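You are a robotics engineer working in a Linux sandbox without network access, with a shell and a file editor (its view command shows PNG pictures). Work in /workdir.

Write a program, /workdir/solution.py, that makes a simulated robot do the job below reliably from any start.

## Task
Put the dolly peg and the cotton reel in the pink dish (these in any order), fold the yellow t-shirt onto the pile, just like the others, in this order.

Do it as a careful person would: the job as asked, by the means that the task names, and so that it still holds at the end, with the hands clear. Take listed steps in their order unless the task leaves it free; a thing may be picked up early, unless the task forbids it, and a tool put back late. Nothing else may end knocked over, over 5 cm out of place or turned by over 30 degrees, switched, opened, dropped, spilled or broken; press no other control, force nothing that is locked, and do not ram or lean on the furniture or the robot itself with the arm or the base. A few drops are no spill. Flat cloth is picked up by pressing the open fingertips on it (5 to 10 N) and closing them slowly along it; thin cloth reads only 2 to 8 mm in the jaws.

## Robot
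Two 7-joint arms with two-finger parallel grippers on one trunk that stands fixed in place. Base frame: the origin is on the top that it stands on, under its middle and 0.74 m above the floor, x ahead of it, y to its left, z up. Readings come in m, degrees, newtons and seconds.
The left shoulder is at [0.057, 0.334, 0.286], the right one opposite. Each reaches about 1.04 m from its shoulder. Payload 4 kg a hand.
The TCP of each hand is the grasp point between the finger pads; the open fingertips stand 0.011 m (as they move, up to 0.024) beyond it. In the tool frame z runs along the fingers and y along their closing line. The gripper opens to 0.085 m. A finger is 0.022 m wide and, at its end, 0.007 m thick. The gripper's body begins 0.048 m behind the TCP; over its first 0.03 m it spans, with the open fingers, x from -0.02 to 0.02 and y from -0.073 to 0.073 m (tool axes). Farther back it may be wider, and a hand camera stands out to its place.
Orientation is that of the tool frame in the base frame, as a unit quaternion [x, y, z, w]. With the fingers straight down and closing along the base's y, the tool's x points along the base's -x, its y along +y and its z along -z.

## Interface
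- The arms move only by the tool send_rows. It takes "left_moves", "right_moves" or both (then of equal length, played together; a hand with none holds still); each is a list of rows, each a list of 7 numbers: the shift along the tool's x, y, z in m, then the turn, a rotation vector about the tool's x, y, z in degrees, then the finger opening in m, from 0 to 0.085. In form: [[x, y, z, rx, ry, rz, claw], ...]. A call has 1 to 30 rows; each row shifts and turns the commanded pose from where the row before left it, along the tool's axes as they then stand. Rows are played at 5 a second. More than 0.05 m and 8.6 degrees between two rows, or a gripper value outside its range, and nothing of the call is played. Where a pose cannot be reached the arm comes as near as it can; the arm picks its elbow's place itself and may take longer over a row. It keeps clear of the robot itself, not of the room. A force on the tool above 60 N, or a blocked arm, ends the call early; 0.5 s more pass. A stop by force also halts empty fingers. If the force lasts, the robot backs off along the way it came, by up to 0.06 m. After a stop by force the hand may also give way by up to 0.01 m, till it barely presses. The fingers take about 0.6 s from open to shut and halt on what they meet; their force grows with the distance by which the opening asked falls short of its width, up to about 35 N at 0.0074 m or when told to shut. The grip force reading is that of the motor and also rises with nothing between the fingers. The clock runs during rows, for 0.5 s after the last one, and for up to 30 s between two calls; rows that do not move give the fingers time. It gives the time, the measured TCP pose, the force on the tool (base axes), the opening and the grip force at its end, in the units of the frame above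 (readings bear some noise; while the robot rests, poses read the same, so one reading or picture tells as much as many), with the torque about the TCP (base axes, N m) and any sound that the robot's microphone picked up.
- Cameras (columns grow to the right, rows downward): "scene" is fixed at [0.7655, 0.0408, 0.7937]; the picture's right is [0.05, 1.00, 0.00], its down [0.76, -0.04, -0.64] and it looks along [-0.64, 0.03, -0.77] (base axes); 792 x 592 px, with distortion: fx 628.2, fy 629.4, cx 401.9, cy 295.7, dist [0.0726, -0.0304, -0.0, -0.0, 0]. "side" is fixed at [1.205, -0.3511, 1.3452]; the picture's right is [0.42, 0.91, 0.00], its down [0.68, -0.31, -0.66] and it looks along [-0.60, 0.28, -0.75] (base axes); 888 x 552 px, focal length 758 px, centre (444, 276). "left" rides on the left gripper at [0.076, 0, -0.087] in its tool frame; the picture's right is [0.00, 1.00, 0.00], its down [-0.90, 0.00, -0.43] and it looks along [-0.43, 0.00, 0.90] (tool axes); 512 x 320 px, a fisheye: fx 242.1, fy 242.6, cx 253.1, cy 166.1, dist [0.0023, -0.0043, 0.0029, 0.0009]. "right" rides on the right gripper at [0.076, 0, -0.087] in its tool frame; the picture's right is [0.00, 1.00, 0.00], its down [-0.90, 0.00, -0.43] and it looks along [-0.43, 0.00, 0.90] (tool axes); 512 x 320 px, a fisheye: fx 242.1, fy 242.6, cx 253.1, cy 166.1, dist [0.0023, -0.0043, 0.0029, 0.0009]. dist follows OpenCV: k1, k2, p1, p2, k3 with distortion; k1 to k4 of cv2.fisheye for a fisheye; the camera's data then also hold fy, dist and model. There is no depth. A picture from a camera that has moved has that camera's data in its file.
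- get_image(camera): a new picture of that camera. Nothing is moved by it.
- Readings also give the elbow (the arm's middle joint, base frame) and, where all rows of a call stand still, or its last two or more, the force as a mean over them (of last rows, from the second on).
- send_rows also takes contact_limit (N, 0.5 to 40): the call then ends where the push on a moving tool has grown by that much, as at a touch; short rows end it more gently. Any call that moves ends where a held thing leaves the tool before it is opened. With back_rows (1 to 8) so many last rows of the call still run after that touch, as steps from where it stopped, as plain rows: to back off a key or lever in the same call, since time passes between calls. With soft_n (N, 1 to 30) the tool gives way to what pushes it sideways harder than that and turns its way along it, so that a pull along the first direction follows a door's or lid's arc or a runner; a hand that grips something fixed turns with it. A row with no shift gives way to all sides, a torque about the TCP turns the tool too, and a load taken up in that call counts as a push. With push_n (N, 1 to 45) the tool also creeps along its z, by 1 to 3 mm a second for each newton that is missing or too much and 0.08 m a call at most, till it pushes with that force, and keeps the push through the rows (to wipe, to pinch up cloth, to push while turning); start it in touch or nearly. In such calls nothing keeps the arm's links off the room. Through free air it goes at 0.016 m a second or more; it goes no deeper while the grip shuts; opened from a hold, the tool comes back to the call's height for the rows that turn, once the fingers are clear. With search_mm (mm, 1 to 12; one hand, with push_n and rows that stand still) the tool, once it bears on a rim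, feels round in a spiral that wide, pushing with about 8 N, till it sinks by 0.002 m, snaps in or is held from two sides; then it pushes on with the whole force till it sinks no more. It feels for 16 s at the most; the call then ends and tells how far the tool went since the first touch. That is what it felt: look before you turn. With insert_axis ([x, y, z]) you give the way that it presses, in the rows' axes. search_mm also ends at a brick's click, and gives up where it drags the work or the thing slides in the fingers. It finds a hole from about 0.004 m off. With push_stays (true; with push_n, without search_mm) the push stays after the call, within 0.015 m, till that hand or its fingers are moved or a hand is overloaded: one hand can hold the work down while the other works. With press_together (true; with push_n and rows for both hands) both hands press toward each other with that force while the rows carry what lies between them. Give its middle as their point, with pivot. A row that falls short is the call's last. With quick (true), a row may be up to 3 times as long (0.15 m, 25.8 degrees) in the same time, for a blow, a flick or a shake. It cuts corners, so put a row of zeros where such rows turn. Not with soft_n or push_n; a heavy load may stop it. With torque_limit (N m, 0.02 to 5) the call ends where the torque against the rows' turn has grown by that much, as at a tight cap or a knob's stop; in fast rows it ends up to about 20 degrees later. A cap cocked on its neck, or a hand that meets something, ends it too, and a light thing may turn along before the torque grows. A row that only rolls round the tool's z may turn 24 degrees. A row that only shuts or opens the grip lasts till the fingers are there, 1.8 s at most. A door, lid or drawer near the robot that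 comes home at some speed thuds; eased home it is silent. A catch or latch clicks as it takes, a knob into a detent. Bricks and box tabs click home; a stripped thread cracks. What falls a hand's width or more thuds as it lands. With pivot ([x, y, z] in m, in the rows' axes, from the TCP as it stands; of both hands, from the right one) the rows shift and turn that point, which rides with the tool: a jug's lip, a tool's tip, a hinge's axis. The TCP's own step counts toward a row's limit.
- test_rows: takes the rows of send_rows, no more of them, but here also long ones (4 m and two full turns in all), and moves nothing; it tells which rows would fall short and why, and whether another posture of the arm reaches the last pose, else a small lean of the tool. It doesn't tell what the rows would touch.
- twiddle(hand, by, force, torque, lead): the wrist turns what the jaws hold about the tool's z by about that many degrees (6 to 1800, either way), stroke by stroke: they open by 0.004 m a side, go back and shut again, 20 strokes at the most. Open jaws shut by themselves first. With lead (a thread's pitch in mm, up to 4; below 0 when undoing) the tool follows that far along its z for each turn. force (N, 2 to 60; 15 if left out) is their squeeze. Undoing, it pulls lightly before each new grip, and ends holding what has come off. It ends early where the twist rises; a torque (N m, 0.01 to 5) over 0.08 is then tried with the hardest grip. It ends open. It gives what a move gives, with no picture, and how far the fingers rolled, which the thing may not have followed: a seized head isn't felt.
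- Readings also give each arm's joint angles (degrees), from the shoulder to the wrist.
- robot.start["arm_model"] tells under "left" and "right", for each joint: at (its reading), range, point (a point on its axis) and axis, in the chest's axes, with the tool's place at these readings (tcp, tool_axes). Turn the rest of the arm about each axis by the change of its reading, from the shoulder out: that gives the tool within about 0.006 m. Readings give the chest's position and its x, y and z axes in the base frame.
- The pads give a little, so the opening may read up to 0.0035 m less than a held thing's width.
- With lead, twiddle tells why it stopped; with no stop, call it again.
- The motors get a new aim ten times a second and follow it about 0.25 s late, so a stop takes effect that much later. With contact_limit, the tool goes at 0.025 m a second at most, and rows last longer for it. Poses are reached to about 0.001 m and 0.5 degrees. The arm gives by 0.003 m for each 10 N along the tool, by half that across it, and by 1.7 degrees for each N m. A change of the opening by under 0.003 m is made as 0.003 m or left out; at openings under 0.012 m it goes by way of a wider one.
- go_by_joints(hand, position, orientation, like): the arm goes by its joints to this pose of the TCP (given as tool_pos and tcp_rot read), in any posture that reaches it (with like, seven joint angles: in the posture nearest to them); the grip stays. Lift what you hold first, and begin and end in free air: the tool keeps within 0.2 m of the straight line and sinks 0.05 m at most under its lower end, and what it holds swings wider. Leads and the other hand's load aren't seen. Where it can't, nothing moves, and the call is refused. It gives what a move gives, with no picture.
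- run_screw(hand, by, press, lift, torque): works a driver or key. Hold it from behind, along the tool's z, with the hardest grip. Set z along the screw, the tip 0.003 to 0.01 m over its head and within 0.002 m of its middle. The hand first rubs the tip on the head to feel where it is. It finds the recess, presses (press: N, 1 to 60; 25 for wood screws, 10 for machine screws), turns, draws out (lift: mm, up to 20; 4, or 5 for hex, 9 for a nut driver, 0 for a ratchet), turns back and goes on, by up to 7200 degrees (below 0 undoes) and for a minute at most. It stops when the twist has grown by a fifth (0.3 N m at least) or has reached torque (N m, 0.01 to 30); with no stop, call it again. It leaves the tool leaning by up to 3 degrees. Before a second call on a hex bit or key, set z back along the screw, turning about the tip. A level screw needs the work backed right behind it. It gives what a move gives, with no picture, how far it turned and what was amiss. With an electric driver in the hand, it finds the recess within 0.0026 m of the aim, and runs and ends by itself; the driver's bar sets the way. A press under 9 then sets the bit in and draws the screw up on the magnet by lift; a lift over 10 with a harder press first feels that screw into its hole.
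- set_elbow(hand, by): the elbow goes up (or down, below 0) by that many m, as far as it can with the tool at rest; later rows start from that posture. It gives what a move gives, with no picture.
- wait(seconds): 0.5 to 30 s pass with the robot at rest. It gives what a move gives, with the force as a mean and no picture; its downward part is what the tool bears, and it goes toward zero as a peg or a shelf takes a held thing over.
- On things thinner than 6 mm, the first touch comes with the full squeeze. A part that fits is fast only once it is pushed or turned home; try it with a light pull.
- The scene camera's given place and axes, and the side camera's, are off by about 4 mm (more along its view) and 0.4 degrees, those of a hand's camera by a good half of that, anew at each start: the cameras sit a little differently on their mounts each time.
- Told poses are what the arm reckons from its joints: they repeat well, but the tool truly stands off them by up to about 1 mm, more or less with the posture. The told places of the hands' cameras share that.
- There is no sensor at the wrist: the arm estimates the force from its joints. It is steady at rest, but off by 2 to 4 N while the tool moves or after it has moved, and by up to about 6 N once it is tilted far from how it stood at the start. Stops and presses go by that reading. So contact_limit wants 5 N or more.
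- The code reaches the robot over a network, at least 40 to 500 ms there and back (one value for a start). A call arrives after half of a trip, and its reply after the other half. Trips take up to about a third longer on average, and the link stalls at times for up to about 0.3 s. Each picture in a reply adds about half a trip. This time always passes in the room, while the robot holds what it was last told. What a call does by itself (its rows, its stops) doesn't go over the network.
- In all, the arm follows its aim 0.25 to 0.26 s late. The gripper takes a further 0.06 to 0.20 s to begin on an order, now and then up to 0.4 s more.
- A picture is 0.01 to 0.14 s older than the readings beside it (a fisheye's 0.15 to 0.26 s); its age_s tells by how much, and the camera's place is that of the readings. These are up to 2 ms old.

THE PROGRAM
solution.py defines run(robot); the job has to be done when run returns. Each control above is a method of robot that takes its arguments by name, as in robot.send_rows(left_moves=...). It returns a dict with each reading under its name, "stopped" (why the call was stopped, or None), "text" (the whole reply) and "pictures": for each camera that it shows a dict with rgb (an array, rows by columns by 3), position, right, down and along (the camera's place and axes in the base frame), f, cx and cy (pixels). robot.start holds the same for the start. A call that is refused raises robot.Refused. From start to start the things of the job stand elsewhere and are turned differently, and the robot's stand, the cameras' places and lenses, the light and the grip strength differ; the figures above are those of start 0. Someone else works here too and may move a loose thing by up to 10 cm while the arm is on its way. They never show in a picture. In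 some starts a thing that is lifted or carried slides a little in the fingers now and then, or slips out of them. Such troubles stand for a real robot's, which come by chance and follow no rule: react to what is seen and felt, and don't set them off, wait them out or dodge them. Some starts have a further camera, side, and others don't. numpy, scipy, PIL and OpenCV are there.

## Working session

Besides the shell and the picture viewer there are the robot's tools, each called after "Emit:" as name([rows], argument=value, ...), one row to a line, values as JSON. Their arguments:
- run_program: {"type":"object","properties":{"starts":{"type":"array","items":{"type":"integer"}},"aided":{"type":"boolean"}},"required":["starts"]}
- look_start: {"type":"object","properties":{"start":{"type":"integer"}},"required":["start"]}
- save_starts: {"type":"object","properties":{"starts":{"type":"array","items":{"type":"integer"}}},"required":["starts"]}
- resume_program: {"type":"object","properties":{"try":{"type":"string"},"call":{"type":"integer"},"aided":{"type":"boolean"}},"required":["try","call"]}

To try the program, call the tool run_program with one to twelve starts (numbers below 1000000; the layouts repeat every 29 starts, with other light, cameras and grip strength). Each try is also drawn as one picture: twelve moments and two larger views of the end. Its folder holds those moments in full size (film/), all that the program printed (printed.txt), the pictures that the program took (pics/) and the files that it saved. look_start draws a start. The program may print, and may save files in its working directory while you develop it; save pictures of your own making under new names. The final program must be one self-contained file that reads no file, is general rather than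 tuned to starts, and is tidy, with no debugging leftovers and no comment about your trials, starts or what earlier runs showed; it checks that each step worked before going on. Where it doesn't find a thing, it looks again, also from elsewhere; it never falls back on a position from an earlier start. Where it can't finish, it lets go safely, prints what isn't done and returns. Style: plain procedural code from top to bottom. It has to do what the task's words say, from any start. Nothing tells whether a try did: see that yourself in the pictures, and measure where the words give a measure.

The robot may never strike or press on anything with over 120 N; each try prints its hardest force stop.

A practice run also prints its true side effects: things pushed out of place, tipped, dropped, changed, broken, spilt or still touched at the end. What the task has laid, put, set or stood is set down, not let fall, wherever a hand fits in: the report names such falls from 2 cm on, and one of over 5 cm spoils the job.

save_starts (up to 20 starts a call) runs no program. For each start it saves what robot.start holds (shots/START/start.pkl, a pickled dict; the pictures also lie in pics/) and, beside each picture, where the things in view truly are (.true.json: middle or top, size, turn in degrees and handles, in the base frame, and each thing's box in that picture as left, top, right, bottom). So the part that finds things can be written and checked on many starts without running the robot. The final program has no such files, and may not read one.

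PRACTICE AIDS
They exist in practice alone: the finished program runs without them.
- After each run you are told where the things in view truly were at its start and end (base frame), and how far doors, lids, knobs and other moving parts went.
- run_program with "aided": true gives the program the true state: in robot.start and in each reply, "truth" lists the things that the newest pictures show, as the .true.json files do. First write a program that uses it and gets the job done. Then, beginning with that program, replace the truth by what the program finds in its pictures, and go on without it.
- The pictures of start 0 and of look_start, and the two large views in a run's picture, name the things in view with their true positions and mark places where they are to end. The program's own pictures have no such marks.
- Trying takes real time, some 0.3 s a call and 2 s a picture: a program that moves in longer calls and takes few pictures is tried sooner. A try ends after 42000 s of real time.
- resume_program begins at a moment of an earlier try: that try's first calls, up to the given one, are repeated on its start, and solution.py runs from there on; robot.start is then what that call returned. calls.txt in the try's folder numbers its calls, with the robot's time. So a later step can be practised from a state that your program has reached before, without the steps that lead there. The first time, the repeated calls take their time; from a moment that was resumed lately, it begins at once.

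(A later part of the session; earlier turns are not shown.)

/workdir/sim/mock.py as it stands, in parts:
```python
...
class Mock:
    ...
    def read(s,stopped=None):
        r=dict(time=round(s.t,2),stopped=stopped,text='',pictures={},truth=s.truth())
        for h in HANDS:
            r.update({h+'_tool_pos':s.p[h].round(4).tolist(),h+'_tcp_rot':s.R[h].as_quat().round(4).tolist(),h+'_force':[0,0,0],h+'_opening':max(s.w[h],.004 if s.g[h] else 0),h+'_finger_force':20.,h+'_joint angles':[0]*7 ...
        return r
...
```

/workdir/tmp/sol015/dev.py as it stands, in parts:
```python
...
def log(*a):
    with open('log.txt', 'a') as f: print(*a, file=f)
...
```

Emit:
run_program(starts=[9,12,14,17,19,26,0,13,8,15,4,10], aided=true)

```text
start 9: the program ran to its end; ended at 412 s after 168 calls; force stops 0; side effects: child tee is still touched; picture: runs/015_start9/film.png
truly, at the start (base frame, m): dolly peg middle [0.377, -0.073, 0.008], turned 111.0 degrees; dolly dish top [0.249, -0.108, 0.004], turned -176.0 degrees; cotton reel middle [0.417, 0.034, 0.021], turned -26.0 degrees; yellow t-shirt middle [0.222, 0.185, 0.03], its own corners (two of the hem, then the upper outer ends) [[0.256, 0.171, 0.002], [0.243, 0.114, 0.002], [0.264, 0.15, 0.023], [0.188, 0.187, 0.001]], the middle of its top edge [0.185, 0.123, 0.003], 21% lying open; pink dish middle [0.249, -0.108, 0.018], turned -176.0 degrees; folded teal t-shirt middle [0.268, 0.395, 0.031], turned 106.0 degrees; folded red t-shirt middle [0.265, 0.398, 0.01], turned 104.0 degrees
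truly, at the end (base frame, m): dolly peg middle [0.234, -0.408, 0.012], turned 92.0 degrees; dolly dish top [0.253, -0.396, 0.004], turned -177.0 degrees; cotton reel middle [0.275, -0.371, 0.025], turned -26.0 degrees; yellow t-shirt middle [0.303, 0.027, 0.007], its own corners (two of the hem, then the upper outer ends) [[0.365, -0.184, 0.01], [0.259, -0.182, 0.016], [0.331, 0.16, 0.018], [0.286, 0.138, 0.024]], the middle of its top edge [0.3, 0.222, 0.002], 51% lying open; pink dish middle [0.253, -0.396, 0.018], turned -177.0 degrees
                 ~~~~~~~~~~~~~~~^^^^^^^^^^^^^^^^^^^^^^^^^^^^^^^^^^^^^^^^^^^^^^^^^^^^^^^^^^^^^^^^^^^^^^^^^^^
  File "solution.py", line 1415, in call
    if _time.time() - _T0 > V.get('limit', 7000): raise TimeoutError
                                                  ^^^^^^^^^^^^^^^^^^
TimeoutError

start 12: the program ran to its end; ended at 482 s after 234 calls; force stops 0; side effects: child tee is still touched; picture: runs/015_start12/film.png
truly, at the start (base frame, m): dolly peg middle [0.257, -0.032, 0.008], turned 54.0 degrees; dolly dish top [0.06, -0.143, 0.004], turned 75.0 degrees; cotton reel middle [0.403, 0.057, 0.021], turned 106.0 degrees; yellow t-shirt middle [0.261, 0.247, 0.03], its own corners (two of the hem, then the upper outer ends) [[0.297, 0.257, 0.002], [0.321, 0.204, 0.002], [0.316, 0.245, 0.023], [0.233, 0.228, 0.001]], the middle of its top edge [0.269, 0.176, 0.003], 21% lying open; folded teal t-shirt middle [0.259, 0.602, 0.031], turned 91.0 degrees; folded red t-shirt middle [0.259, 0.61, 0.01], turned 89.0 degrees
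truly, at the end (base frame, m): dolly peg middle [0.39, -0.38, 0.012], turned -173.0 degrees; dolly dish top [0.375, -0.38, 0.004], turned 95.0 degrees; cotton reel middle [0.35, -0.36, 0.025], turned 171.0 degrees; yellow t-shirt middle [0.593, 0.025, 0.142], its own corners (two of the hem, then the upper outer ends) [[0.605, -0.164, 0.24], [0.581, -0.156, 0.046], [0.608, 0.085, -0.105], [0.619, 0.157, 0.261]], the middle of its top edge [0.58, 0.197, 0.123], 15% lying open; pink dish middle [0.375, -0.38, 0.018], turned 95.0 degrees
                 ~~~~~~~~~~~~~~~^^^^^^^^^^^^^^^^^^^^^^^^^^^^^^^^^^^^^^^^^^^^^^^^^^^^^^^^^^^^^^^^^^^^^^^^^^^
  File "solution.py", line 1415, in call
    if _time.time() - _T0 > V.get('limit', 7000): raise TimeoutError
                                                  ^^^^^^^^^^^^^^^^^^
TimeoutError

start 14: the program ran to its end; ended at 484 s after 212 calls; force stops 0; side effects: child tee is still touched; picture: runs/015_start14/film.png
truly, at the start (base frame, m): dolly peg middle [0.252, -0.085, 0.008], turned 71.0 degrees; dolly dish top [0.111, -0.125, 0.004], turned 107.0 degrees; cotton reel middle [0.259, 0.07, 0.021], turned 95.0 degrees; yellow t-shirt middle [0.213, 0.312, 0.03], its own corners (two of the hem, then the upper outer ends) [[0.249, 0.302, 0.002], [0.243, 0.244, 0.002], [0.259, 0.282, 0.023], [0.179, 0.309, 0.001]], the middle of its top edge [0.184, 0.246, 0.003], 21% lying open; folded teal t-shirt middle [0.205, 0.537, 0.031], turned 72.0 degrees; folded red t-shirt middle [0.21, 0.543, 0.01], turned 69.0 degrees; pink dish middle [0.111, -0.125, 0.018], turned 107.0 degrees
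truly, at the end (base frame, m): dolly peg middle [0.224, -0.308, 0.012], turned -13.0 degrees; dolly dish top [0.224, -0.319, 0.004], turned 80.0 degrees; cotton reel middle [0.248, -0.339, 0.025], turned 145.0 degrees; yellow t-shirt middle [0.295, 0.257, 0.026], its own corners (two of the hem, then the upper outer ends) [[0.252, 0.169, 0.002], [0.216, 0.109, 0.007], [0.275, 0.221, 0.026], [0.386, 0.281, 0.004]], the middle of its top edge [0.333, 0.286, 0.038], 24% lying open; pink dish middle [0.224, -0.319, 0.018], turned 80.0 degrees
                 ~~~~~~~~~~~~~~~^^^^^^^^^^^^^^^^^^^^^^^^^^^^^^^^^^^^^^^^^^^^^^^^^^^^^^^^^^^^^^^^^^^^^^^^^^^
  File "solution.py", line 1415, in call
    if _time.time() - _T0 > V.get('limit', 7000): raise TimeoutError
                                                  ^^^^^^^^^^^^^^^^^^
TimeoutError

start 17: the program ran to its end; ended at 427 s after 190 calls; force stops 0; side effects: child tee is still touched; picture: runs/015_start17/film.png
truly, at the start (base frame, m): dolly peg middle [0.363, 0.143, 0.008], turned 85.0 degrees; dolly dish top [0.225, -0.164, 0.004], turned 136.0 degrees; cotton reel middle [0.399, 0.033, 0.021], turned 167.0 degrees; yellow t-shirt middle [0.26, 0.284, 0.03], its own corners (two of the hem, then the upper outer ends) [[0.294, 0.27, 0.002], [0.281, 0.213, 0.002], [0.302, 0.249, 0.023], [0.226, 0.286, 0.001]], the middle of its top edge [0.223, 0.222, 0.003], 21% lying open; pink dish middle [0.225, -0.164, 0.018], turned 136.0 degrees; folded teal t-shirt middle [0.205, 0.546, 0.031], turned 100.0 degrees; folded red t-shirt middle [0.203, 0.548, 0.01], turned 97.0 degrees
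truly, at the end (base frame, m): dolly peg middle [0.338, -0.339, 0.012], turned 12.0 degrees; dolly dish top [0.347, -0.352, 0.004], turned 104.0 degrees; cotton reel middle [0.382, -0.366, 0.025], turned 108.0 degrees; yellow t-shirt middle [0.31, 0.019, 0.008], its own corners (two of the hem, then the upper outer ends) [[0.361, -0.18, 0.003], [0.257, -0.175, 0.015], [0.276, 0.158, 0.009], [0.311, 0.122, 0.026]], the middle of its top edge [0.321, 0.21, 0.002], 48% lying open; pink dish middle [0.347, -0.352, 0.018], turned 104.0 degrees
                 ~~~~~~~~~~~~~~~^^^^^^^^^^^^^^^^^^^^^^^^^^^^^^^^^^^^^^^^^^^^^^^^^^^^^^^^^^^^^^^^^^^^^^^^^^^
  File "solution.py", line 1415, in call
    if _time.time() - _T0 > V.get('limit', 7000): raise TimeoutError
                                                  ^^^^^^^^^^^^^^^^^^
TimeoutError

start 19: the program ran to its end; ended at 393 s after 180 calls; force stops 0; side effects: child tee is still touched; picture: runs/015_start19/film.png
truly, at the start (base frame, m): dolly peg middle [0.387, -0.09, 0.008], turned 171.0 degrees; dolly dish top [0.153, -0.198, 0.004], turned 74.0 degrees; cotton reel middle [0.289, -0.127, 0.021], turned 1.0 degrees; yellow t-shirt middle [0.203, 0.141, 0.03], its own corners (two of the hem, then the upper outer ends) [[0.24, 0.142, 0.002], [0.251, 0.085, 0.002], [0.256, 0.126, 0.023], [0.171, 0.129, 0.001]], the middle of its top edge [0.194, 0.07, 0.003], 21% lying open; pink dish middle [0.153, -0.198, 0.018], turned 74.0 degrees
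truly, at the end (base frame, m): dolly peg middle [0.271, -0.388, 0.012], turned 162.0 degrees; dolly dish top [0.272, -0.374, 0.004], turned 71.0 degrees; cotton reel middle [0.236, -0.346, 0.025], turned 24.0 degrees; yellow t-shirt middle [0.312, 0.545, 0.055], its own corners (two of the hem, then the upper outer ends) [[0.267, 0.461, 0.093], [0.26, 0.545, 0.078], [0.296, 0.511, 0.052], [0.287, 0.579, 0.054]], the middle of its top edge [0.271, 0.525, 0.081], 22% lying open; folded teal t-shirt middle [0.296, 0.511, 0.031], turned 105.0 degrees; folded red t-shirt middle [0.294, 0.513, 0.01], turned 102.0 degrees
                 ~~~~~~~~~~~~~~~^^^^^^^^^^^^^^^^^^^^^^^^^^^^^^^^^^^^^^^^^^^^^^^^^^^^^^^^^^^^^^^^^^^^^^^^^^^
  File "solution.py", line 1415, in call
    if _time.time() - _T0 > V.get('limit', 7000): raise TimeoutError
                                                  ^^^^^^^^^^^^^^^^^^
TimeoutError

start 26: the program ran to its end; ended at 401 s after 188 calls; force stops 0; side effects: child tee is still touched; picture: runs/015_start26/film.png
truly, at the start (base frame, m): dolly peg middle [0.197, -0.225, 0.008], turned -105.0 degrees; dolly dish top [0.222, -0.07, 0.004], turned -50.0 degrees; cotton reel middle [0.356, -0.146, 0.021], turned 51.0 degrees; yellow t-shirt middle [0.159, 0.19, 0.03], its own corners (two of the hem, then the upper outer ends) [[0.195, 0.187, 0.002], [0.199, 0.128, 0.002], [0.209, 0.168, 0.023], [0.125, 0.183, 0.001]], the middle of its top edge [0.14, 0.121, 0.003], 21% lying open; pink dish middle [0.222, -0.07, 0.018], turned -50.0 degrees
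truly, at the end (base frame, m): dolly peg middle [0.283, -0.397, 0.012], turned -138.0 degrees; dolly dish top [0.299, -0.405, 0.004], turned -47.0 degrees; cotton reel middle [0.336, -0.406, 0.025], turned 34.0 degrees; yellow t-shirt middle [0.238, 0.03, 0.006], its own corners (two of the hem, then the upper outer ends) [[0.18, 0.235, 0.009], [0.317, 0.26, 0.015], [0.463, -0.048, -0.003], [0.183, -0.115, 0.008]], the middle of its top edge [0.237, -0.168, 0.002], 73% lying open; folded teal t-shirt middle [0.246, 0.527, 0.031], turned 112.0 degrees; folded red t-shirt middle [0.243, 0.534, 0.01], turned 109.0 degrees; pink dish middle [0.299, -0.405, 0.018], turned -47.0 degrees
 note(robot.send_rows(**rows, **options))["stopped"]
                    ~~~~~~~~~~~~~~~^^^^^^^^^^^^^^^^^^^
  File "solution.py", line 1415, in call
    if _time.time() - _T0 > V.get('limit', 7000): raise TimeoutError
                                                  ^^^^^^^^^^^^^^^^^^
TimeoutError

start 0: the program ran to its end; ended at 366 s after 157 calls; force stops 0; side effects: child tee is still touched; picture: runs/015_start0/film.png
truly, at the start (base frame, m): dolly peg middle [0.262, 0.011, 0.008], turned -147.0 degrees; dolly dish top [0.196, -0.175, 0.004], turned 81.0 degrees; cotton reel middle [0.456, -0.14, 0.021], turned 151.0 degrees; yellow t-shirt middle [0.195, 0.216, 0.03], its own corners (two of the hem, then the upper outer ends) [[0.231, 0.226, 0.002], [0.255, 0.173, 0.002], [0.25, 0.214, 0.023], [0.167, 0.197, 0.001]], the middle of its top edge [0.203, 0.144, 0.003], 21% lying open; pink dish middle [0.196, -0.175, 0.018], turned 81.0 degrees; folded teal t-shirt middle [0.263, 0.537, 0.031], turned 88.0 degrees; folded red t-shirt middle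 [0.264, 0.548, 0.01], turned 85.0 degrees
truly, at the end (base frame, m): dolly peg middle [0.227, -0.393, 0.012], turned 168.0 degrees; dolly dish top [0.223, -0.375, 0.004], turned 80.0 degrees; cotton reel middle [0.202, -0.35, 0.025], turned -161.0 degrees; yellow t-shirt middle [0.225, -0.021, 0.009], its own corners (two of the hem, then the upper outer ends) [[0.12, 0.003, 0.022], [0.182, -0.16, 0.032], [0.27, 0.145, 0.015], [0.428, -0.07, 0.002]], the middle of its top edge [0.259, 0.127, 0.002], 46% lying open; pink dish middle [0.223, -0.375, 0.018], turned 80.0 degrees
 note(robot.send_rows(**rows, **options))["stopped"]
                    ~~~~~~~~~~~~~~~^^^^^^^^^^^^^^^^^^^
  File "solution.py", line 1415, in call
    if _time.time() - _T0 > V.get('limit', 7000): raise TimeoutError
                                                  ^^^^^^^^^^^^^^^^^^
TimeoutError

start 13: the program ran to its end; ended at 339 s after 161 calls; force stops 0; side effects: child tee is still touched; picture: runs/015_start13/film.png
truly, at the start (base frame, m): dolly peg middle [0.356, -0.163, 0.008], turned -58.0 degrees; dolly dish top [0.225, -0.389, 0.004], turned 121.0 degrees; cotton reel middle [0.376, -0.356, 0.021], turned 53.0 degrees; yellow t-shirt middle [0.234, 0.029, 0.03], its own corners (two of the hem, then the upper outer ends) [[0.271, 0.026, 0.002], [0.276, -0.032, 0.002], [0.285, 0.009, 0.023], [0.201, 0.02, 0.001]], the middle of its top edge [0.218, -0.042, 0.003], 21% lying open; pink dish middle [0.225, -0.389, 0.018], turned 121.0 degrees
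truly, at the end (base frame, m): dolly peg middle [0.212, -0.477, 0.012], turned 30.0 degrees; dolly dish top [0.224, -0.49, 0.004], turned 120.0 degrees; cotton reel middle [0.265, -0.495, 0.025], turned 22.0 degrees; yellow t-shirt middle [0.353, -0.062, 0.108], its own corners (two of the hem, then the upper outer ends) [[0.334, -0.271, 0.199], [0.353, -0.155, 0.107], [0.352, 0.061, 0.203], [0.485, -0.116, 0.008]], the middle of its top edge [0.333, 0.081, 0.038], 29% lying open; folded teal t-shirt middle [0.303, 0.272, 0.031], turned 75.0 degrees; folded red t-shirt middle [0.307, 0.281, 0.01], turned 73.0 degrees; pink dish middle [0.224, -0.49, 0.018], turned 120.0 degrees
                 ~~~~~~~~~~~~~~~^^^^^^^^^^^^^^^^^^^^^^^^^^^^^^^^^^^^^^^^^^^^^^^^^^^^^^^^^^^^^^^^^^^^^^^^^^^
  File "solution.py", line 1415, in call
    if _time.time() - _T0 > V.get('limit', 7000): raise TimeoutError
                                                  ^^^^^^^^^^^^^^^^^^
TimeoutError

start 8: the program ran to its end; ended at 423 s after 180 calls; force stops 0; side effects: child tee is still touched; picture: runs/015_start8/film.png
truly, at the start (base frame, m): dolly peg middle [0.197, -0.478, 0.008], turned -76.0 degrees; dolly dish top [0.315, -0.603, 0.004], turned -79.0 degrees; cotton reel middle [0.33, -0.339, 0.021], turned -158.0 degrees; yellow t-shirt middle [0.204, -0.147, 0.03], its own corners (two of the hem, then the upper outer ends) [[0.24, -0.137, 0.002], [0.265, -0.19, 0.002], [0.259, -0.149, 0.023], [0.176, -0.167, 0.001]], the middle of its top edge [0.213, -0.219, 0.003], 21% lying open; pink dish middle [0.315, -0.603, 0.018], turned -79.0 degrees; folded teal t-shirt middle [0.211, 0.062, 0.031], turned 73.0 degrees; folded red t-shirt middle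 [0.216, 0.069, 0.01], turned 70.0 degrees
truly, at the end (base frame, m): dolly peg middle [0.306, -0.592, 0.012], turned 10.0 degrees; dolly dish top [0.314, -0.605, 0.004], turned -80.0 degrees; cotton reel middle [0.35, -0.624, 0.025], turned 154.0 degrees; yellow t-shirt middle [0.304, -0.17, 0.014], its own corners (two of the hem, then the upper outer ends) [[0.277, -0.269, 0.013], [0.372, -0.278, 0.01], [0.275, -0.208, 0.011], [0.347, -0.181, 0.007]], the middle of its top edge [0.296, -0.276, 0.002], 26% lying open; folded teal t-shirt middle [0.211, 0.062, 0.031], turned 73.0 degrees; folded red t-shirt middle [0.216, 0.069, 0.01], turned 70.0 degrees; pink dish middle [0.314, -0.605, 0.018], turned -80.0 degrees
 note(robot.send_rows(**rows, **options))["stopped"]
                    ~~~~~~~~~~~~~~~^^^^^^^^^^^^^^^^^^^
  File "solution.py", line 1415, in call
    if _time.time() - _T0 > V.get('limit', 7000): raise TimeoutError
                                                  ^^^^^^^^^^^^^^^^^^
TimeoutError

start 15: the program ran to its end; ended at 462 s after 232 calls; force stops 0; side effects: child tee is still touched; picture: runs/015_start15/film.png
truly, at the start (base frame, m): dolly peg middle [0.356, -0.566, 0.008], turned -22.0 degrees; dolly dish top [0.125, -0.673, 0.004], turned 109.0 degrees; cotton reel middle [0.21, -0.497, 0.021], turned -100.0 degrees; yellow t-shirt middle [0.253, -0.33, 0.03], its own corners (two of the hem, then the upper outer ends) [[0.289, -0.32, 0.002], [0.314, -0.373, 0.002], [0.308, -0.331, 0.023], [0.225, -0.35, 0.001]], the middle of its top edge [0.262, -0.402, 0.003], 21% lying open; folded teal t-shirt middle [0.229, 0.114, 0.031], turned 112.0 degrees
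truly, at the end (base frame, m): dolly peg middle [0.114, -0.759, 0.012], turned 18.0 degrees; dolly dish top [0.123, -0.772, 0.004], turned 108.0 degrees; cotton reel middle [0.157, -0.786, 0.025], turned -129.0 degrees; yellow t-shirt middle [0.333, -0.616, 0.097], its own corners (two of the hem, then the upper outer ends) [[0.399, -0.479, 0.002], [0.337, -0.514, 0.01], [0.307, -0.638, 0.13], [0.317, -0.574, 0.001]], the middle of its top edge [0.257, -0.678, 0.091], 17% lying open; pink dish middle [0.123, -0.772, 0.018], turned 108.0 degrees
                 ~~~~~~~~~~~~~~~^^^^^^^^^^^^^^^^^^^^^^^^^^^^^^^^^^^^^^^^^^^^^^^^^^^^^^^^^^^^^^^^^^^^^^^^^^^
  File "solution.py", line 1415, in call
    if _time.time() - _T0 > V.get('limit', 7000): raise TimeoutError
                                                  ^^^^^^^^^^^^^^^^^^
TimeoutError

start 4: the program ran to its end; ended at 404 s after 164 calls; force stops 0; side effects: child tee is still touched; picture: runs/015_start4/film.png
truly, at the start (base frame, m): dolly peg middle [0.356, -0.562, 0.008], turned -73.0 degrees; dolly dish top [0.164, -0.517, 0.004], turned 106.0 degrees; cotton reel middle [0.418, -0.512, 0.021], turned -90.0 degrees; yellow t-shirt middle [0.274, -0.351, 0.03], its own corners (two of the hem, then the upper outer ends) [[0.31, -0.354, 0.002], [0.314, -0.413, 0.002], [0.324, -0.372, 0.023], [0.24, -0.359, 0.001]], the middle of its top edge [0.255, -0.42, 0.003], 21% lying open; folded teal t-shirt middle [0.239, -0.029, 0.031], turned 103.0 degrees; folded red t-shirt middle [0.237, -0.027, 0.01], turned 101.0 degrees; pink dish middle [0.164, -0.517, 0.018], turned 106.0 degrees
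truly, at the end (base frame, m): dolly peg middle [0.161, -0.784, 0.012], turned 19.0 degrees; dolly dish top [0.173, -0.797, 0.004], turned 107.0 degrees; cotton reel middle [0.191, -0.819, 0.025], turned -115.0 degrees; yellow t-shirt middle [0.301, -0.411, 0.008], its own corners (two of the hem, then the upper outer ends) [[0.242, -0.18, 0.006], [0.38, -0.185, 0.021], [0.292, -0.516, 0.01], [0.332, -0.52, 0.015]], the middle of its top edge [0.291, -0.604, 0.002], 53% lying open; folded teal t-shirt middle [0.239, -0.029, 0.031], turned 103.0 degrees; folded red t-shirt middle [0.237, -0.027, 0.01], turned 101.0 degrees; pink dish middle [0.173, -0.797, 0.018], turned 107.0 degrees
res'][best[1]]; cv2.imwrite(name + '_cam.png', p['rgb'][..., ::-1])
        ~~~~~~~~~~~~~~~^^^^^^^^^^^^^^^^
  File "solution.py", line 1415, in call
    if _time.time() - _T0 > V.get('limit', 7000): raise TimeoutError
                                                  ^^^^^^^^^^^^^^^^^^
TimeoutError

start 10: the program ran to its end; ended at 435 s after 179 calls; force stops 0; side effects: child tee is still touched; picture: runs/015_start10/film.png
truly, at the start (base frame, m): dolly peg middle [0.215, 0.386, 0.008], turned 4.0 degrees; dolly dish top [0.203, 0.555, 0.004], turned -119.0 degrees; cotton reel middle [0.02, 0.546, 0.021], turned -80.0 degrees; yellow t-shirt middle [0.207, 0.194, 0.03], its own corners (two of the hem, then the upper outer ends) [[0.171, 0.204, 0.002], [0.178, 0.262, 0.002], [0.161, 0.224, 0.023], [0.241, 0.196, 0.001]], the middle of its top edge [0.237, 0.26, 0.003], 21% lying open; folded teal t-shirt middle [0.224, -0.053, 0.031], turned -92.0 degrees; folded red t-shirt middle [0.223, -0.064, 0.01], turned -95.0 degrees; pink dish middle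 [0.203, 0.555, 0.018], turned -119.0 degrees
truly, at the end (base frame, m): dolly peg middle [0.266, 0.705, 0.012], turned 0.0 degrees; dolly dish top [0.252, 0.728, 0.004], turned -90.0 degrees; cotton reel middle [0.222, 0.749, 0.025], turned -51.0 degrees; yellow t-shirt middle [0.37, 0.52, 0.055], its own corners (two of the hem, then the upper outer ends) [[0.289, 0.425, 0.002], [0.333, 0.536, 0.002], [0.351, 0.639, 0.192], [0.406, 0.448, 0.001]], the middle of its top edge [0.39, 0.51, 0.052], 30% lying open; pink dish middle [0.252, 0.728, 0.018], turned -90.0 degrees
                 ~~~~~~~~~~~~~~~^^^^^^^^^^^^^^^^^^^^^^^^^^^^^^^^^^^^^^^^^^^^^^^^^^^^^^^^^^^^^^^^^^^^^^^^^^^
  File "solution.py", line 1415, in call
    if _time.time() - _T0 > V.get('limit', 7000): raise TimeoutError
                                                  ^^^^^^^^^^^^^^^^^^
TimeoutError
```

```bash
cd /workdir/runs; for n in 9 12 14 17 19 26; do echo "=== $n"; awk '/^[0-9]+ t=/{t=$2; r=$3} /^SHOW (trail|tee|near|folded|lifted|end|side)|^LOOK|^AGAIN|^END|^pile|^tilt|^shift/{sub(/\{.centre.*/,""); print t, $0}' 015_start$n/log.txt | cut -c1-150; done
```

```text
=== 9
t=0.0 pile [0.273 0.403] 18.0 work [0.228 0.02 ]
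t=0.0 SHOW trail 0.237 
t=0.0 SHOW trail 0.307 
t=0.0 SHOW side 1 0.74 0.11 0.311 
t=0.0 SHOW side -1 0.42 0.55 0.270 
t=0.0 SHOW near 0.68 0.384 
t=0.0 LOOK whole 0.68/0.82 up 0 L 0.384 excess -0.011 [0.194 0.131 0.075 0.319] -92.44722295136174
t=0.0 SHOW side 1 0.78 0.01 0.281 
t=0.0 SHOW side -1 0.62 0.36 0.280 
t=0.0 SHOW near 0.92 0.418 
t=0.0 LOOK whole 0.92/0.81 up 0 L 0.418 excess -0.003 [0.214 0.113 0.123 0.402] -91.09754735208068
t=0.0 SHOW folded 0.178 0.412 0.98 
=== 12
t=0.0 pile [0.267 0.606] 4.5 work [0.236 0.02 ]
t=0.0 SHOW trail 0.194 
t=0.0 SHOW trail 0.276 
t=0.0 SHOW trail 0.267 
t=0.0 SHOW side 1 0.59 0.24 0.294 
t=0.0 SHOW side -1 0.61 0.20 0.286 
t=0.0 SHOW near 0.41 0.382 
t=0.0 SHOW side 1 0.43 0.92 0.248 
t=0.0 SHOW side -1 0.45 0.14 0.244 
t=0.0 SHOW trail 0.281 
t=0.0 SHOW trail 0.361 
t=0.0 SHOW side 1 0.71 0.10 0.278 
t=0.0 SHOW side -1 0.44 0.50 0.221 
=== 14
t=0.0 pile [0.21  0.537] 342.0 work [0.21 0.02]
t=0.0 SHOW trail 0.243 
t=0.0 SHOW trail 0.314 
t=0.0 SHOW side 1 0.47 1.00 0.224 
t=0.0 SHOW side -1 0.38 1.00 0.265 
t=0.0 SHOW tee 0.83 
t=0.0 AGAIN
t=0.0 pile [0.21  0.537] 342.0 work [0.21 0.02]
t=0.0 SHOW trail 0.305 
t=0.0 SHOW side 1 0.58 0.34 0.298 
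t=0.0 SHOW side -1 0.38 0.95 0.216 
t=0.0 SHOW trail 0.277 
t=0.0 SHOW trail 0.210 
=== 17
t=0.0 pile [0.205 0.546] 13.5 work [0.232 0.02 ]
t=0.0 SHOW trail 0.203 
t=0.0 SHOW trail 0.284 
t=0.0 SHOW side 1 0.74 0.07 0.277 
t=0.0 SHOW side -1 0.40 0.99 0.227 
t=0.0 SHOW near 0.67 0.365 
t=0.0 LOOK whole 0.67/0.82 up 0 L 0.365 excess -0.015 [0.188 0.132 0.031 0.381] -94.75425663795453
t=0.0 SHOW near 0.83 0.412 
t=0.0 LOOK whole 0.83/0.81 up 1 L 0.412 excess -0.003 [0.204 0.13  0.126 0.369] -90.33085357125013
t=0.0 SHOW near 0.89 0.415 
t=0.0 LOOK whole 0.89/0.79 up 0 L 0.415 excess -0.002 [0.211 0.122 0.124 0.389] -91.0241178429755
t=0.0 SHOW folded 0.177 0.402 0.96 
=== 19
t=0.0 pile [0.296 0.516] 14.999999999999998 work [0.232 0.02 ]
t=0.0 SHOW trail 0.155 
t=0.0 SHOW trail 0.248 
t=0.0 SHOW trail 0.368 
t=0.0 SHOW side 1 0.46 0.46 0.305 
t=0.0 SHOW side -1 0.70 0.23 0.280 
t=0.0 SHOW near 0.75 0.378 
t=0.0 LOOK whole 0.75/0.82 up 1 L 0.378 excess 0.012 [0.213 0.144 0.104 0.369] 90.87448973805004
t=0.0 SHOW near 0.93 0.424 
t=0.0 LOOK whole 0.93/0.81 up 0 L 0.424 excess 0.005 [0.224 0.111 0.142 0.398] 89.88254414633865
t=0.0 SHOW folded 0.175 0.418 1.01 
t=0.0 SHOW folded 0.183 0.206 0.99 
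t=0.0 SHOW lifted 0 1826 
t=0.0 shift [-0.002  0.007  0.     0.   ]
t=392.7 tilt [(np.float64(-0.06639485492625999), np.float64(0.1999999999999997)), (np.float64(0.1621113823177801), np.float64(0.2999999999999996))]
=== 26
t=0.0 pile [0.25  0.528] 22.5 work [0.21 0.02]
t=0.0 SHOW trail 0.248 
t=0.0 SHOW trail 0.314 
t=0.0 SHOW side 1 0.47 1.00 0.308 
t=0.0 SHOW tee 0.80 
t=0.0 SHOW trail 0.316 
t=0.0 SHOW side -1 0.41 0.92 0.253 
t=0.0 SHOW trail 0.343 
t=0.0 SHOW side 1 0.65 0.29 0.222 
t=0.0 SHOW side 1 0.48 0.28 0.243 
t=0.0 SHOW side -1 0.55 0.09 0.233 
t=0.0 SHOW near 0.54 0.341 
t=0.0 SHOW side 1 0.44 0.33 0.295 
t=0.0 SHOW side -1 0.61 0.03 0.297 
t=0.0 SHOW near 0.90 0.412 
t=0.0 LOOK whole 0.90/0.81 up 0 L 0.412 excess -0.019 [0.202 0.102 0.117 0.409] 92.75754931925263
```

```bash
cd /workdir/runs; for n in 0 13 8 15 4 10; do echo "=== $n"; awk '/^[0-9]+ t=/{t=$2; r=$3} /^SHOW (trail|tee|near|folded|lifted|end|side)|^LOOK|^AGAIN|^END|^pile|^tilt|^shift/{sub(/\{.centre.*/,""); print t, $0}' 015_start$n/log.txt | cut -c1-150; done; cat ../tmp/seq.py ../tmp/late.py
```

```text
=== 0
t=0.0 pile [0.269 0.536] -1.5000000000000002 work [0.232 0.02 ]
t=0.0 SHOW trail 0.252 
t=0.0 SHOW trail 0.344 
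t=0.0 SHOW side 1 0.75 0.08 0.307 
t=0.0 SHOW near 0.65 0.380 
t=0.0 SHOW side 1 0.71 0.23 0.313 
t=0.0 SHOW side -1 0.53 0.75 0.283 
t=0.0 SHOW near 0.52 0.369 
t=0.0 SHOW side 1 0.74 0.05 0.237 
t=0.0 SHOW near 0.53 0.345 
t=0.0 SHOW side 1 0.68 0.13 0.239 
=== 13
t=0.0 pile [0.309 0.273] 345.0 work [ 0.25 -0.09]
t=0.0 SHOW trail 0.177 
t=0.0 SHOW trail 0.286 
t=0.0 SHOW side 1 0.74 0.23 0.307 
t=0.0 SHOW side -1 0.42 0.59 0.229 
t=0.0 SHOW near 0.49 0.366 
t=0.0 SHOW side 1 0.68 0.01 0.243 
t=0.0 SHOW near 0.36 0.305 
t=0.0 SHOW side -1 0.40 0.39 0.230 
t=0.0 SHOW trail 0.177 
t=0.0 SHOW trail 0.252 
t=0.0 SHOW trail 0.283 
=== 8
t=0.0 pile [0.218 0.063] 345.0 work [ 0.25 -0.36]
t=0.0 SHOW trail 0.221 
t=0.0 SHOW trail 0.337 
t=0.0 SHOW side 1 0.69 0.18 0.298 
t=0.0 SHOW side -1 0.39 0.99 0.387 
t=0.0 SHOW trail 0.387 
t=0.0 SHOW side 1 0.51 1.00 0.283 
t=0.0 SHOW tee 0.93 
t=0.0 SHOW near 0.65 0.334 
t=0.0 SHOW side 1 0.52 0.77 0.312 
t=0.0 SHOW side -1 0.57 0.06 0.312 
t=0.0 SHOW near 0.94 0.426 
t=0.0 LOOK whole 0.94/0.81 up 0 L 0.426 excess -0.016 [0.211 0.09  0.139 0.403] 88.98649818161668
t=0.0 SHOW folded 0.180 0.423 1.00 
t=0.0 SHOW folded 0.187 0.205 0.98 
=== 15
t=0.0 pile [0.238 0.115] 22.5 work [ 0.25 -0.36]
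t=0.0 SHOW trail 0.223 
t=0.0 SHOW trail 0.316 
t=0.0 SHOW side 1 0.42 0.94 0.247 
t=0.0 SHOW side -1 0.75 0.06 0.305 
t=0.0 SHOW near 0.92 0.414 
t=0.0 LOOK whole 0.92/0.82 up 1 L 0.414 excess -0.007 [0.214 0.104 0.138 0.391] 91.62010779138957
t=0.0 SHOW near 0.91 0.412 
t=0.0 LOOK whole 0.91/0.81 up 0 L 0.412 excess -0.017 [0.205 0.098 0.127 0.399] 91.29258713179912
t=0.0 SHOW folded 0.175 0.414 1.00 
t=0.0 SHOW folded 0.184 0.200 0.97 
t=0.0 SHOW lifted 0 1692 
t=0.0 shift [-0.002  0.005  0.     0.   ]
t=368.3 tilt [(np.float64(-0.5187482286730429), np.float64(-0.4000000000000002)), (np.float64(0.039744529055167066), np.float64(0.19999999999999973))]
t=0.0 SHOW end 0.184 0.198 0.99 
t=0.0 END [ 0.03  -0.017 -0.012  0.006] 5.800579071044923
t=0.0 AGAIN
t=0.0 pile [0.236 0.113] 22.5 work [ 0.25 -0.36]
=== 4
t=0.0 pile [ 0.246 -0.025] 14.999999999999998 work [ 0.25  -0.388]
t=0.0 SHOW trail 0.263 
t=0.0 SHOW trail 0.356 
t=0.0 SHOW side 1 0.67 0.20 0.300 
t=0.0 SHOW side -1 0.35 1.00 0.281 
t=0.0 SHOW trail 0.392 
t=0.0 SHOW side 1 0.48 1.00 0.280 
t=0.0 SHOW tee 0.93 
t=0.0 SHOW near 0.91 0.416 
t=0.0 LOOK whole 0.91/0.82 up 1 L 0.416 excess -0.026 [0.196 0.097 0.147 0.388] 91.67158796097303
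t=0.0 SHOW near 0.91 0.426 
t=0.0 LOOK whole 0.91/0.81 up 0 L 0.426 excess -0.031 [0.197 0.084 0.147 0.385] 89.33862880689492
t=0.0 SHOW near 0.90 0.416 
t=0.0 LOOK whole 0.90/0.79 up 1 L 0.416 excess -0.002 [0.209 0.124 0.139 0.39 ] 90.24829391975383
t=0.0 SHOW near 0.92 0.422 
t=0.0 LOOK whole 0.92/0.78 up 0 L 0.422 excess -0.012 [0.209 0.102 0.138 0.389] 88.85539839568497
=== 10
t=0.0 pile [ 0.218 -0.051] 180.0 work [0.27 0.36]
t=0.0 SHOW trail 0.252 
t=0.0 SHOW trail 0.280 
t=0.0 SHOW side -1 0.78 0.17 0.279 
t=0.0 SHOW side 1 0.45 0.96 0.285 
t=0.0 SHOW side -1 0.78 0.17 0.280 
t=0.0 SHOW side 1 0.45 0.96 0.287 
t=0.0 SHOW side -1 0.78 0.16 0.282 
t=0.0 SHOW side 1 0.44 0.96 0.288 
t=0.0 SHOW side -1 0.78 0.15 0.279 
t=0.0 SHOW trail 0.383 
t=0.0 SHOW side 1 0.53 1.00 0.239 
t=0.0 SHOW side -1 0.55 0.99 0.225 
t=0.0 SHOW tee 0.76 
t=0.0 SHOW trail 0.359 
t=0.0 SHOW side 1 0.55 0.94 0.255 
t=0.0 SHOW trail 0.262 
import cv2,glob,re,numpy as np,sys
# seq.py batch starts W [maxshow] : trail / best side pictures in order
b=sys.argv[1];rows=[];W=int(sys.argv[3])
for n in sys.argv[2].split(','):
    L=open(f'/workdir/runs/{b}_start{n}/log.txt').read().split('\n')
    shows=[l for l in L if l.startswith('SHOW')]
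    ims=[];last=''
    for i,l in enumerate(shows):
        t=l.split()[1]
        if t=='trail' or t=='side' and last!='side':
            im=cv2.imread(f'/workdir/runs/{b}_start{n}/v{i+1:02d}_{t}_top.png')
            c=im[100:340,60:380].copy();c=cv2.resize(c,None,fx=.75,fy=.75,interpolation=cv2.INTER_AREA);cv2.putText(c,f'{n}/v{i+1} '+l.split('{')[0][5:],(2,12),0,.4,(0,0,255),1);ims.append(c)
        last=t
    ims=ims[:W]
    while len(ims)<W: ims.append(ims[0]*0)
    rows.append(np.hstack(ims))
cv2.imwrite('o.png',np.vstack(rows))
import cv2,glob,re,numpy as np,sys
b=sys.argv[1];rows=[];W=int(sys.argv[3]) if len(sys.argv)>3 else 8
for n in sys.argv[2].split(','):
    L=open(f'/workdir/runs/{b}_start{n}/log.txt').read().split('\n')
    shows=[l for l in L if l.startswith('SHOW')]
    ims=[];k=[i for i,l in enumerate(shows) if l.startswith('SHOW folded')]
    if not k: continue
    j=max((i for i in range(k[0]) if shows[i].startswith('SHOW side')),key=lambda i:(i>=k[0]-3,float(shows[i].split()[3])))
    for i,l in enumerate(shows):
        t=l.split()[1]
        if i==j or t in('folded','lifted','end'):
            im=cv2.imread(f'/workdir/runs/{b}_start{n}/v{i+1:02d}_{t}_top.png')
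            c=im[100:340,100:340].copy();cv2.putText(c,f'{n}/v{i+1} '+l.split('{')[0][5:],(2,12),0,.4,(0,0,255),1);ims.append(c)
    ims=ims[:W]
    while len(ims)<W: ims.append(ims[0]*0)
    rows.append(np.hstack(ims))
cv2.imwrite('o.png',np.vstack(rows))
```

```bash
cd /workdir/tmp; cat > seq2.py <<'EOF'
import cv2,glob,re,numpy as np,sys
# seq2.py batch starts W tags
b=sys.argv[1];rows=[];W=int(sys.argv[3]);tags=sys.argv[4].split(',')
for n in sys.argv[2].split(','):
    L=open(f'/workdir/runs/{b}_start{n}/log.txt').read().split('\n')
    shows=[l for l in L if l.startswith('SHOW')]
    ims=[];last=''
    for i,l in enumerate(shows):
        t=l.split()[1]
        if t in tags and not (t=='side' and last in('side','near')):
            im=cv2.imread(f'/workdir/runs/{b}_start{n}/v{i+1:02d}_{t}_top.png')
            if im is None: continue
            c=im[100:340,60:380].copy();c=cv2.resize(c,None,fx=.85,fy=.85,interpolation=cv2.INTER_AREA);cv2.putText(c,f'{n}/v{i+1} '+l.split('{')[0][5:],(2,12),0,.4,(0,0,255),1);ims.append(c)
        last=t
    ims=ims[:W]
    while len(ims)<W: ims.append(ims[0]*0)
    rows.append(np.hstack(ims))
cv2.imwrite('o.png',np.vstack(rows))
EOF
python seq2.py 015 9,12,14,17,19,26 7 side,near,folded
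```

```text
(no output)
```

View /workdir/tmp/o.png

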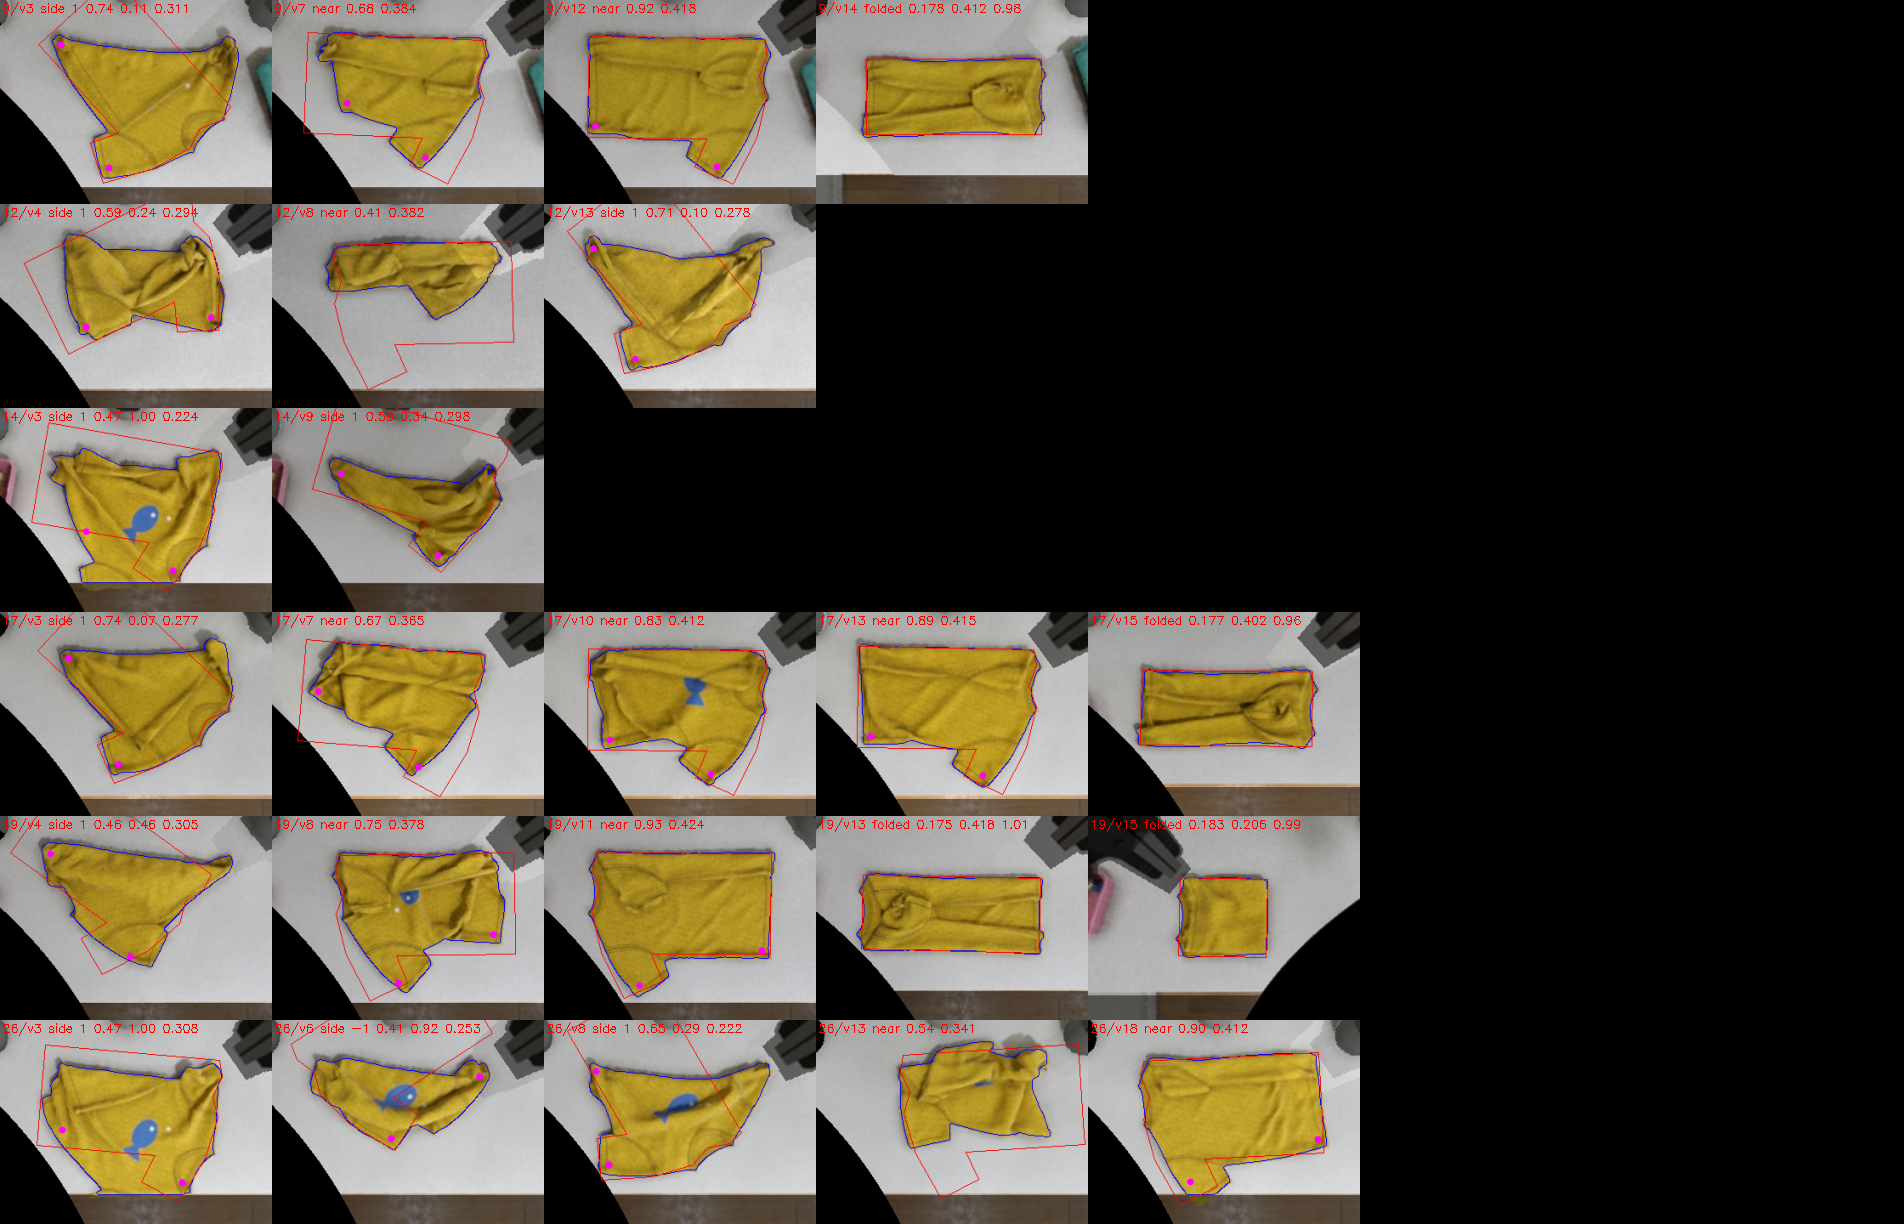

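```bash
cd /workdir/tmp; python seq2.py 015 0,13,8,15,4,10 7 side,near,folded,end
```

```text
(no output)
```

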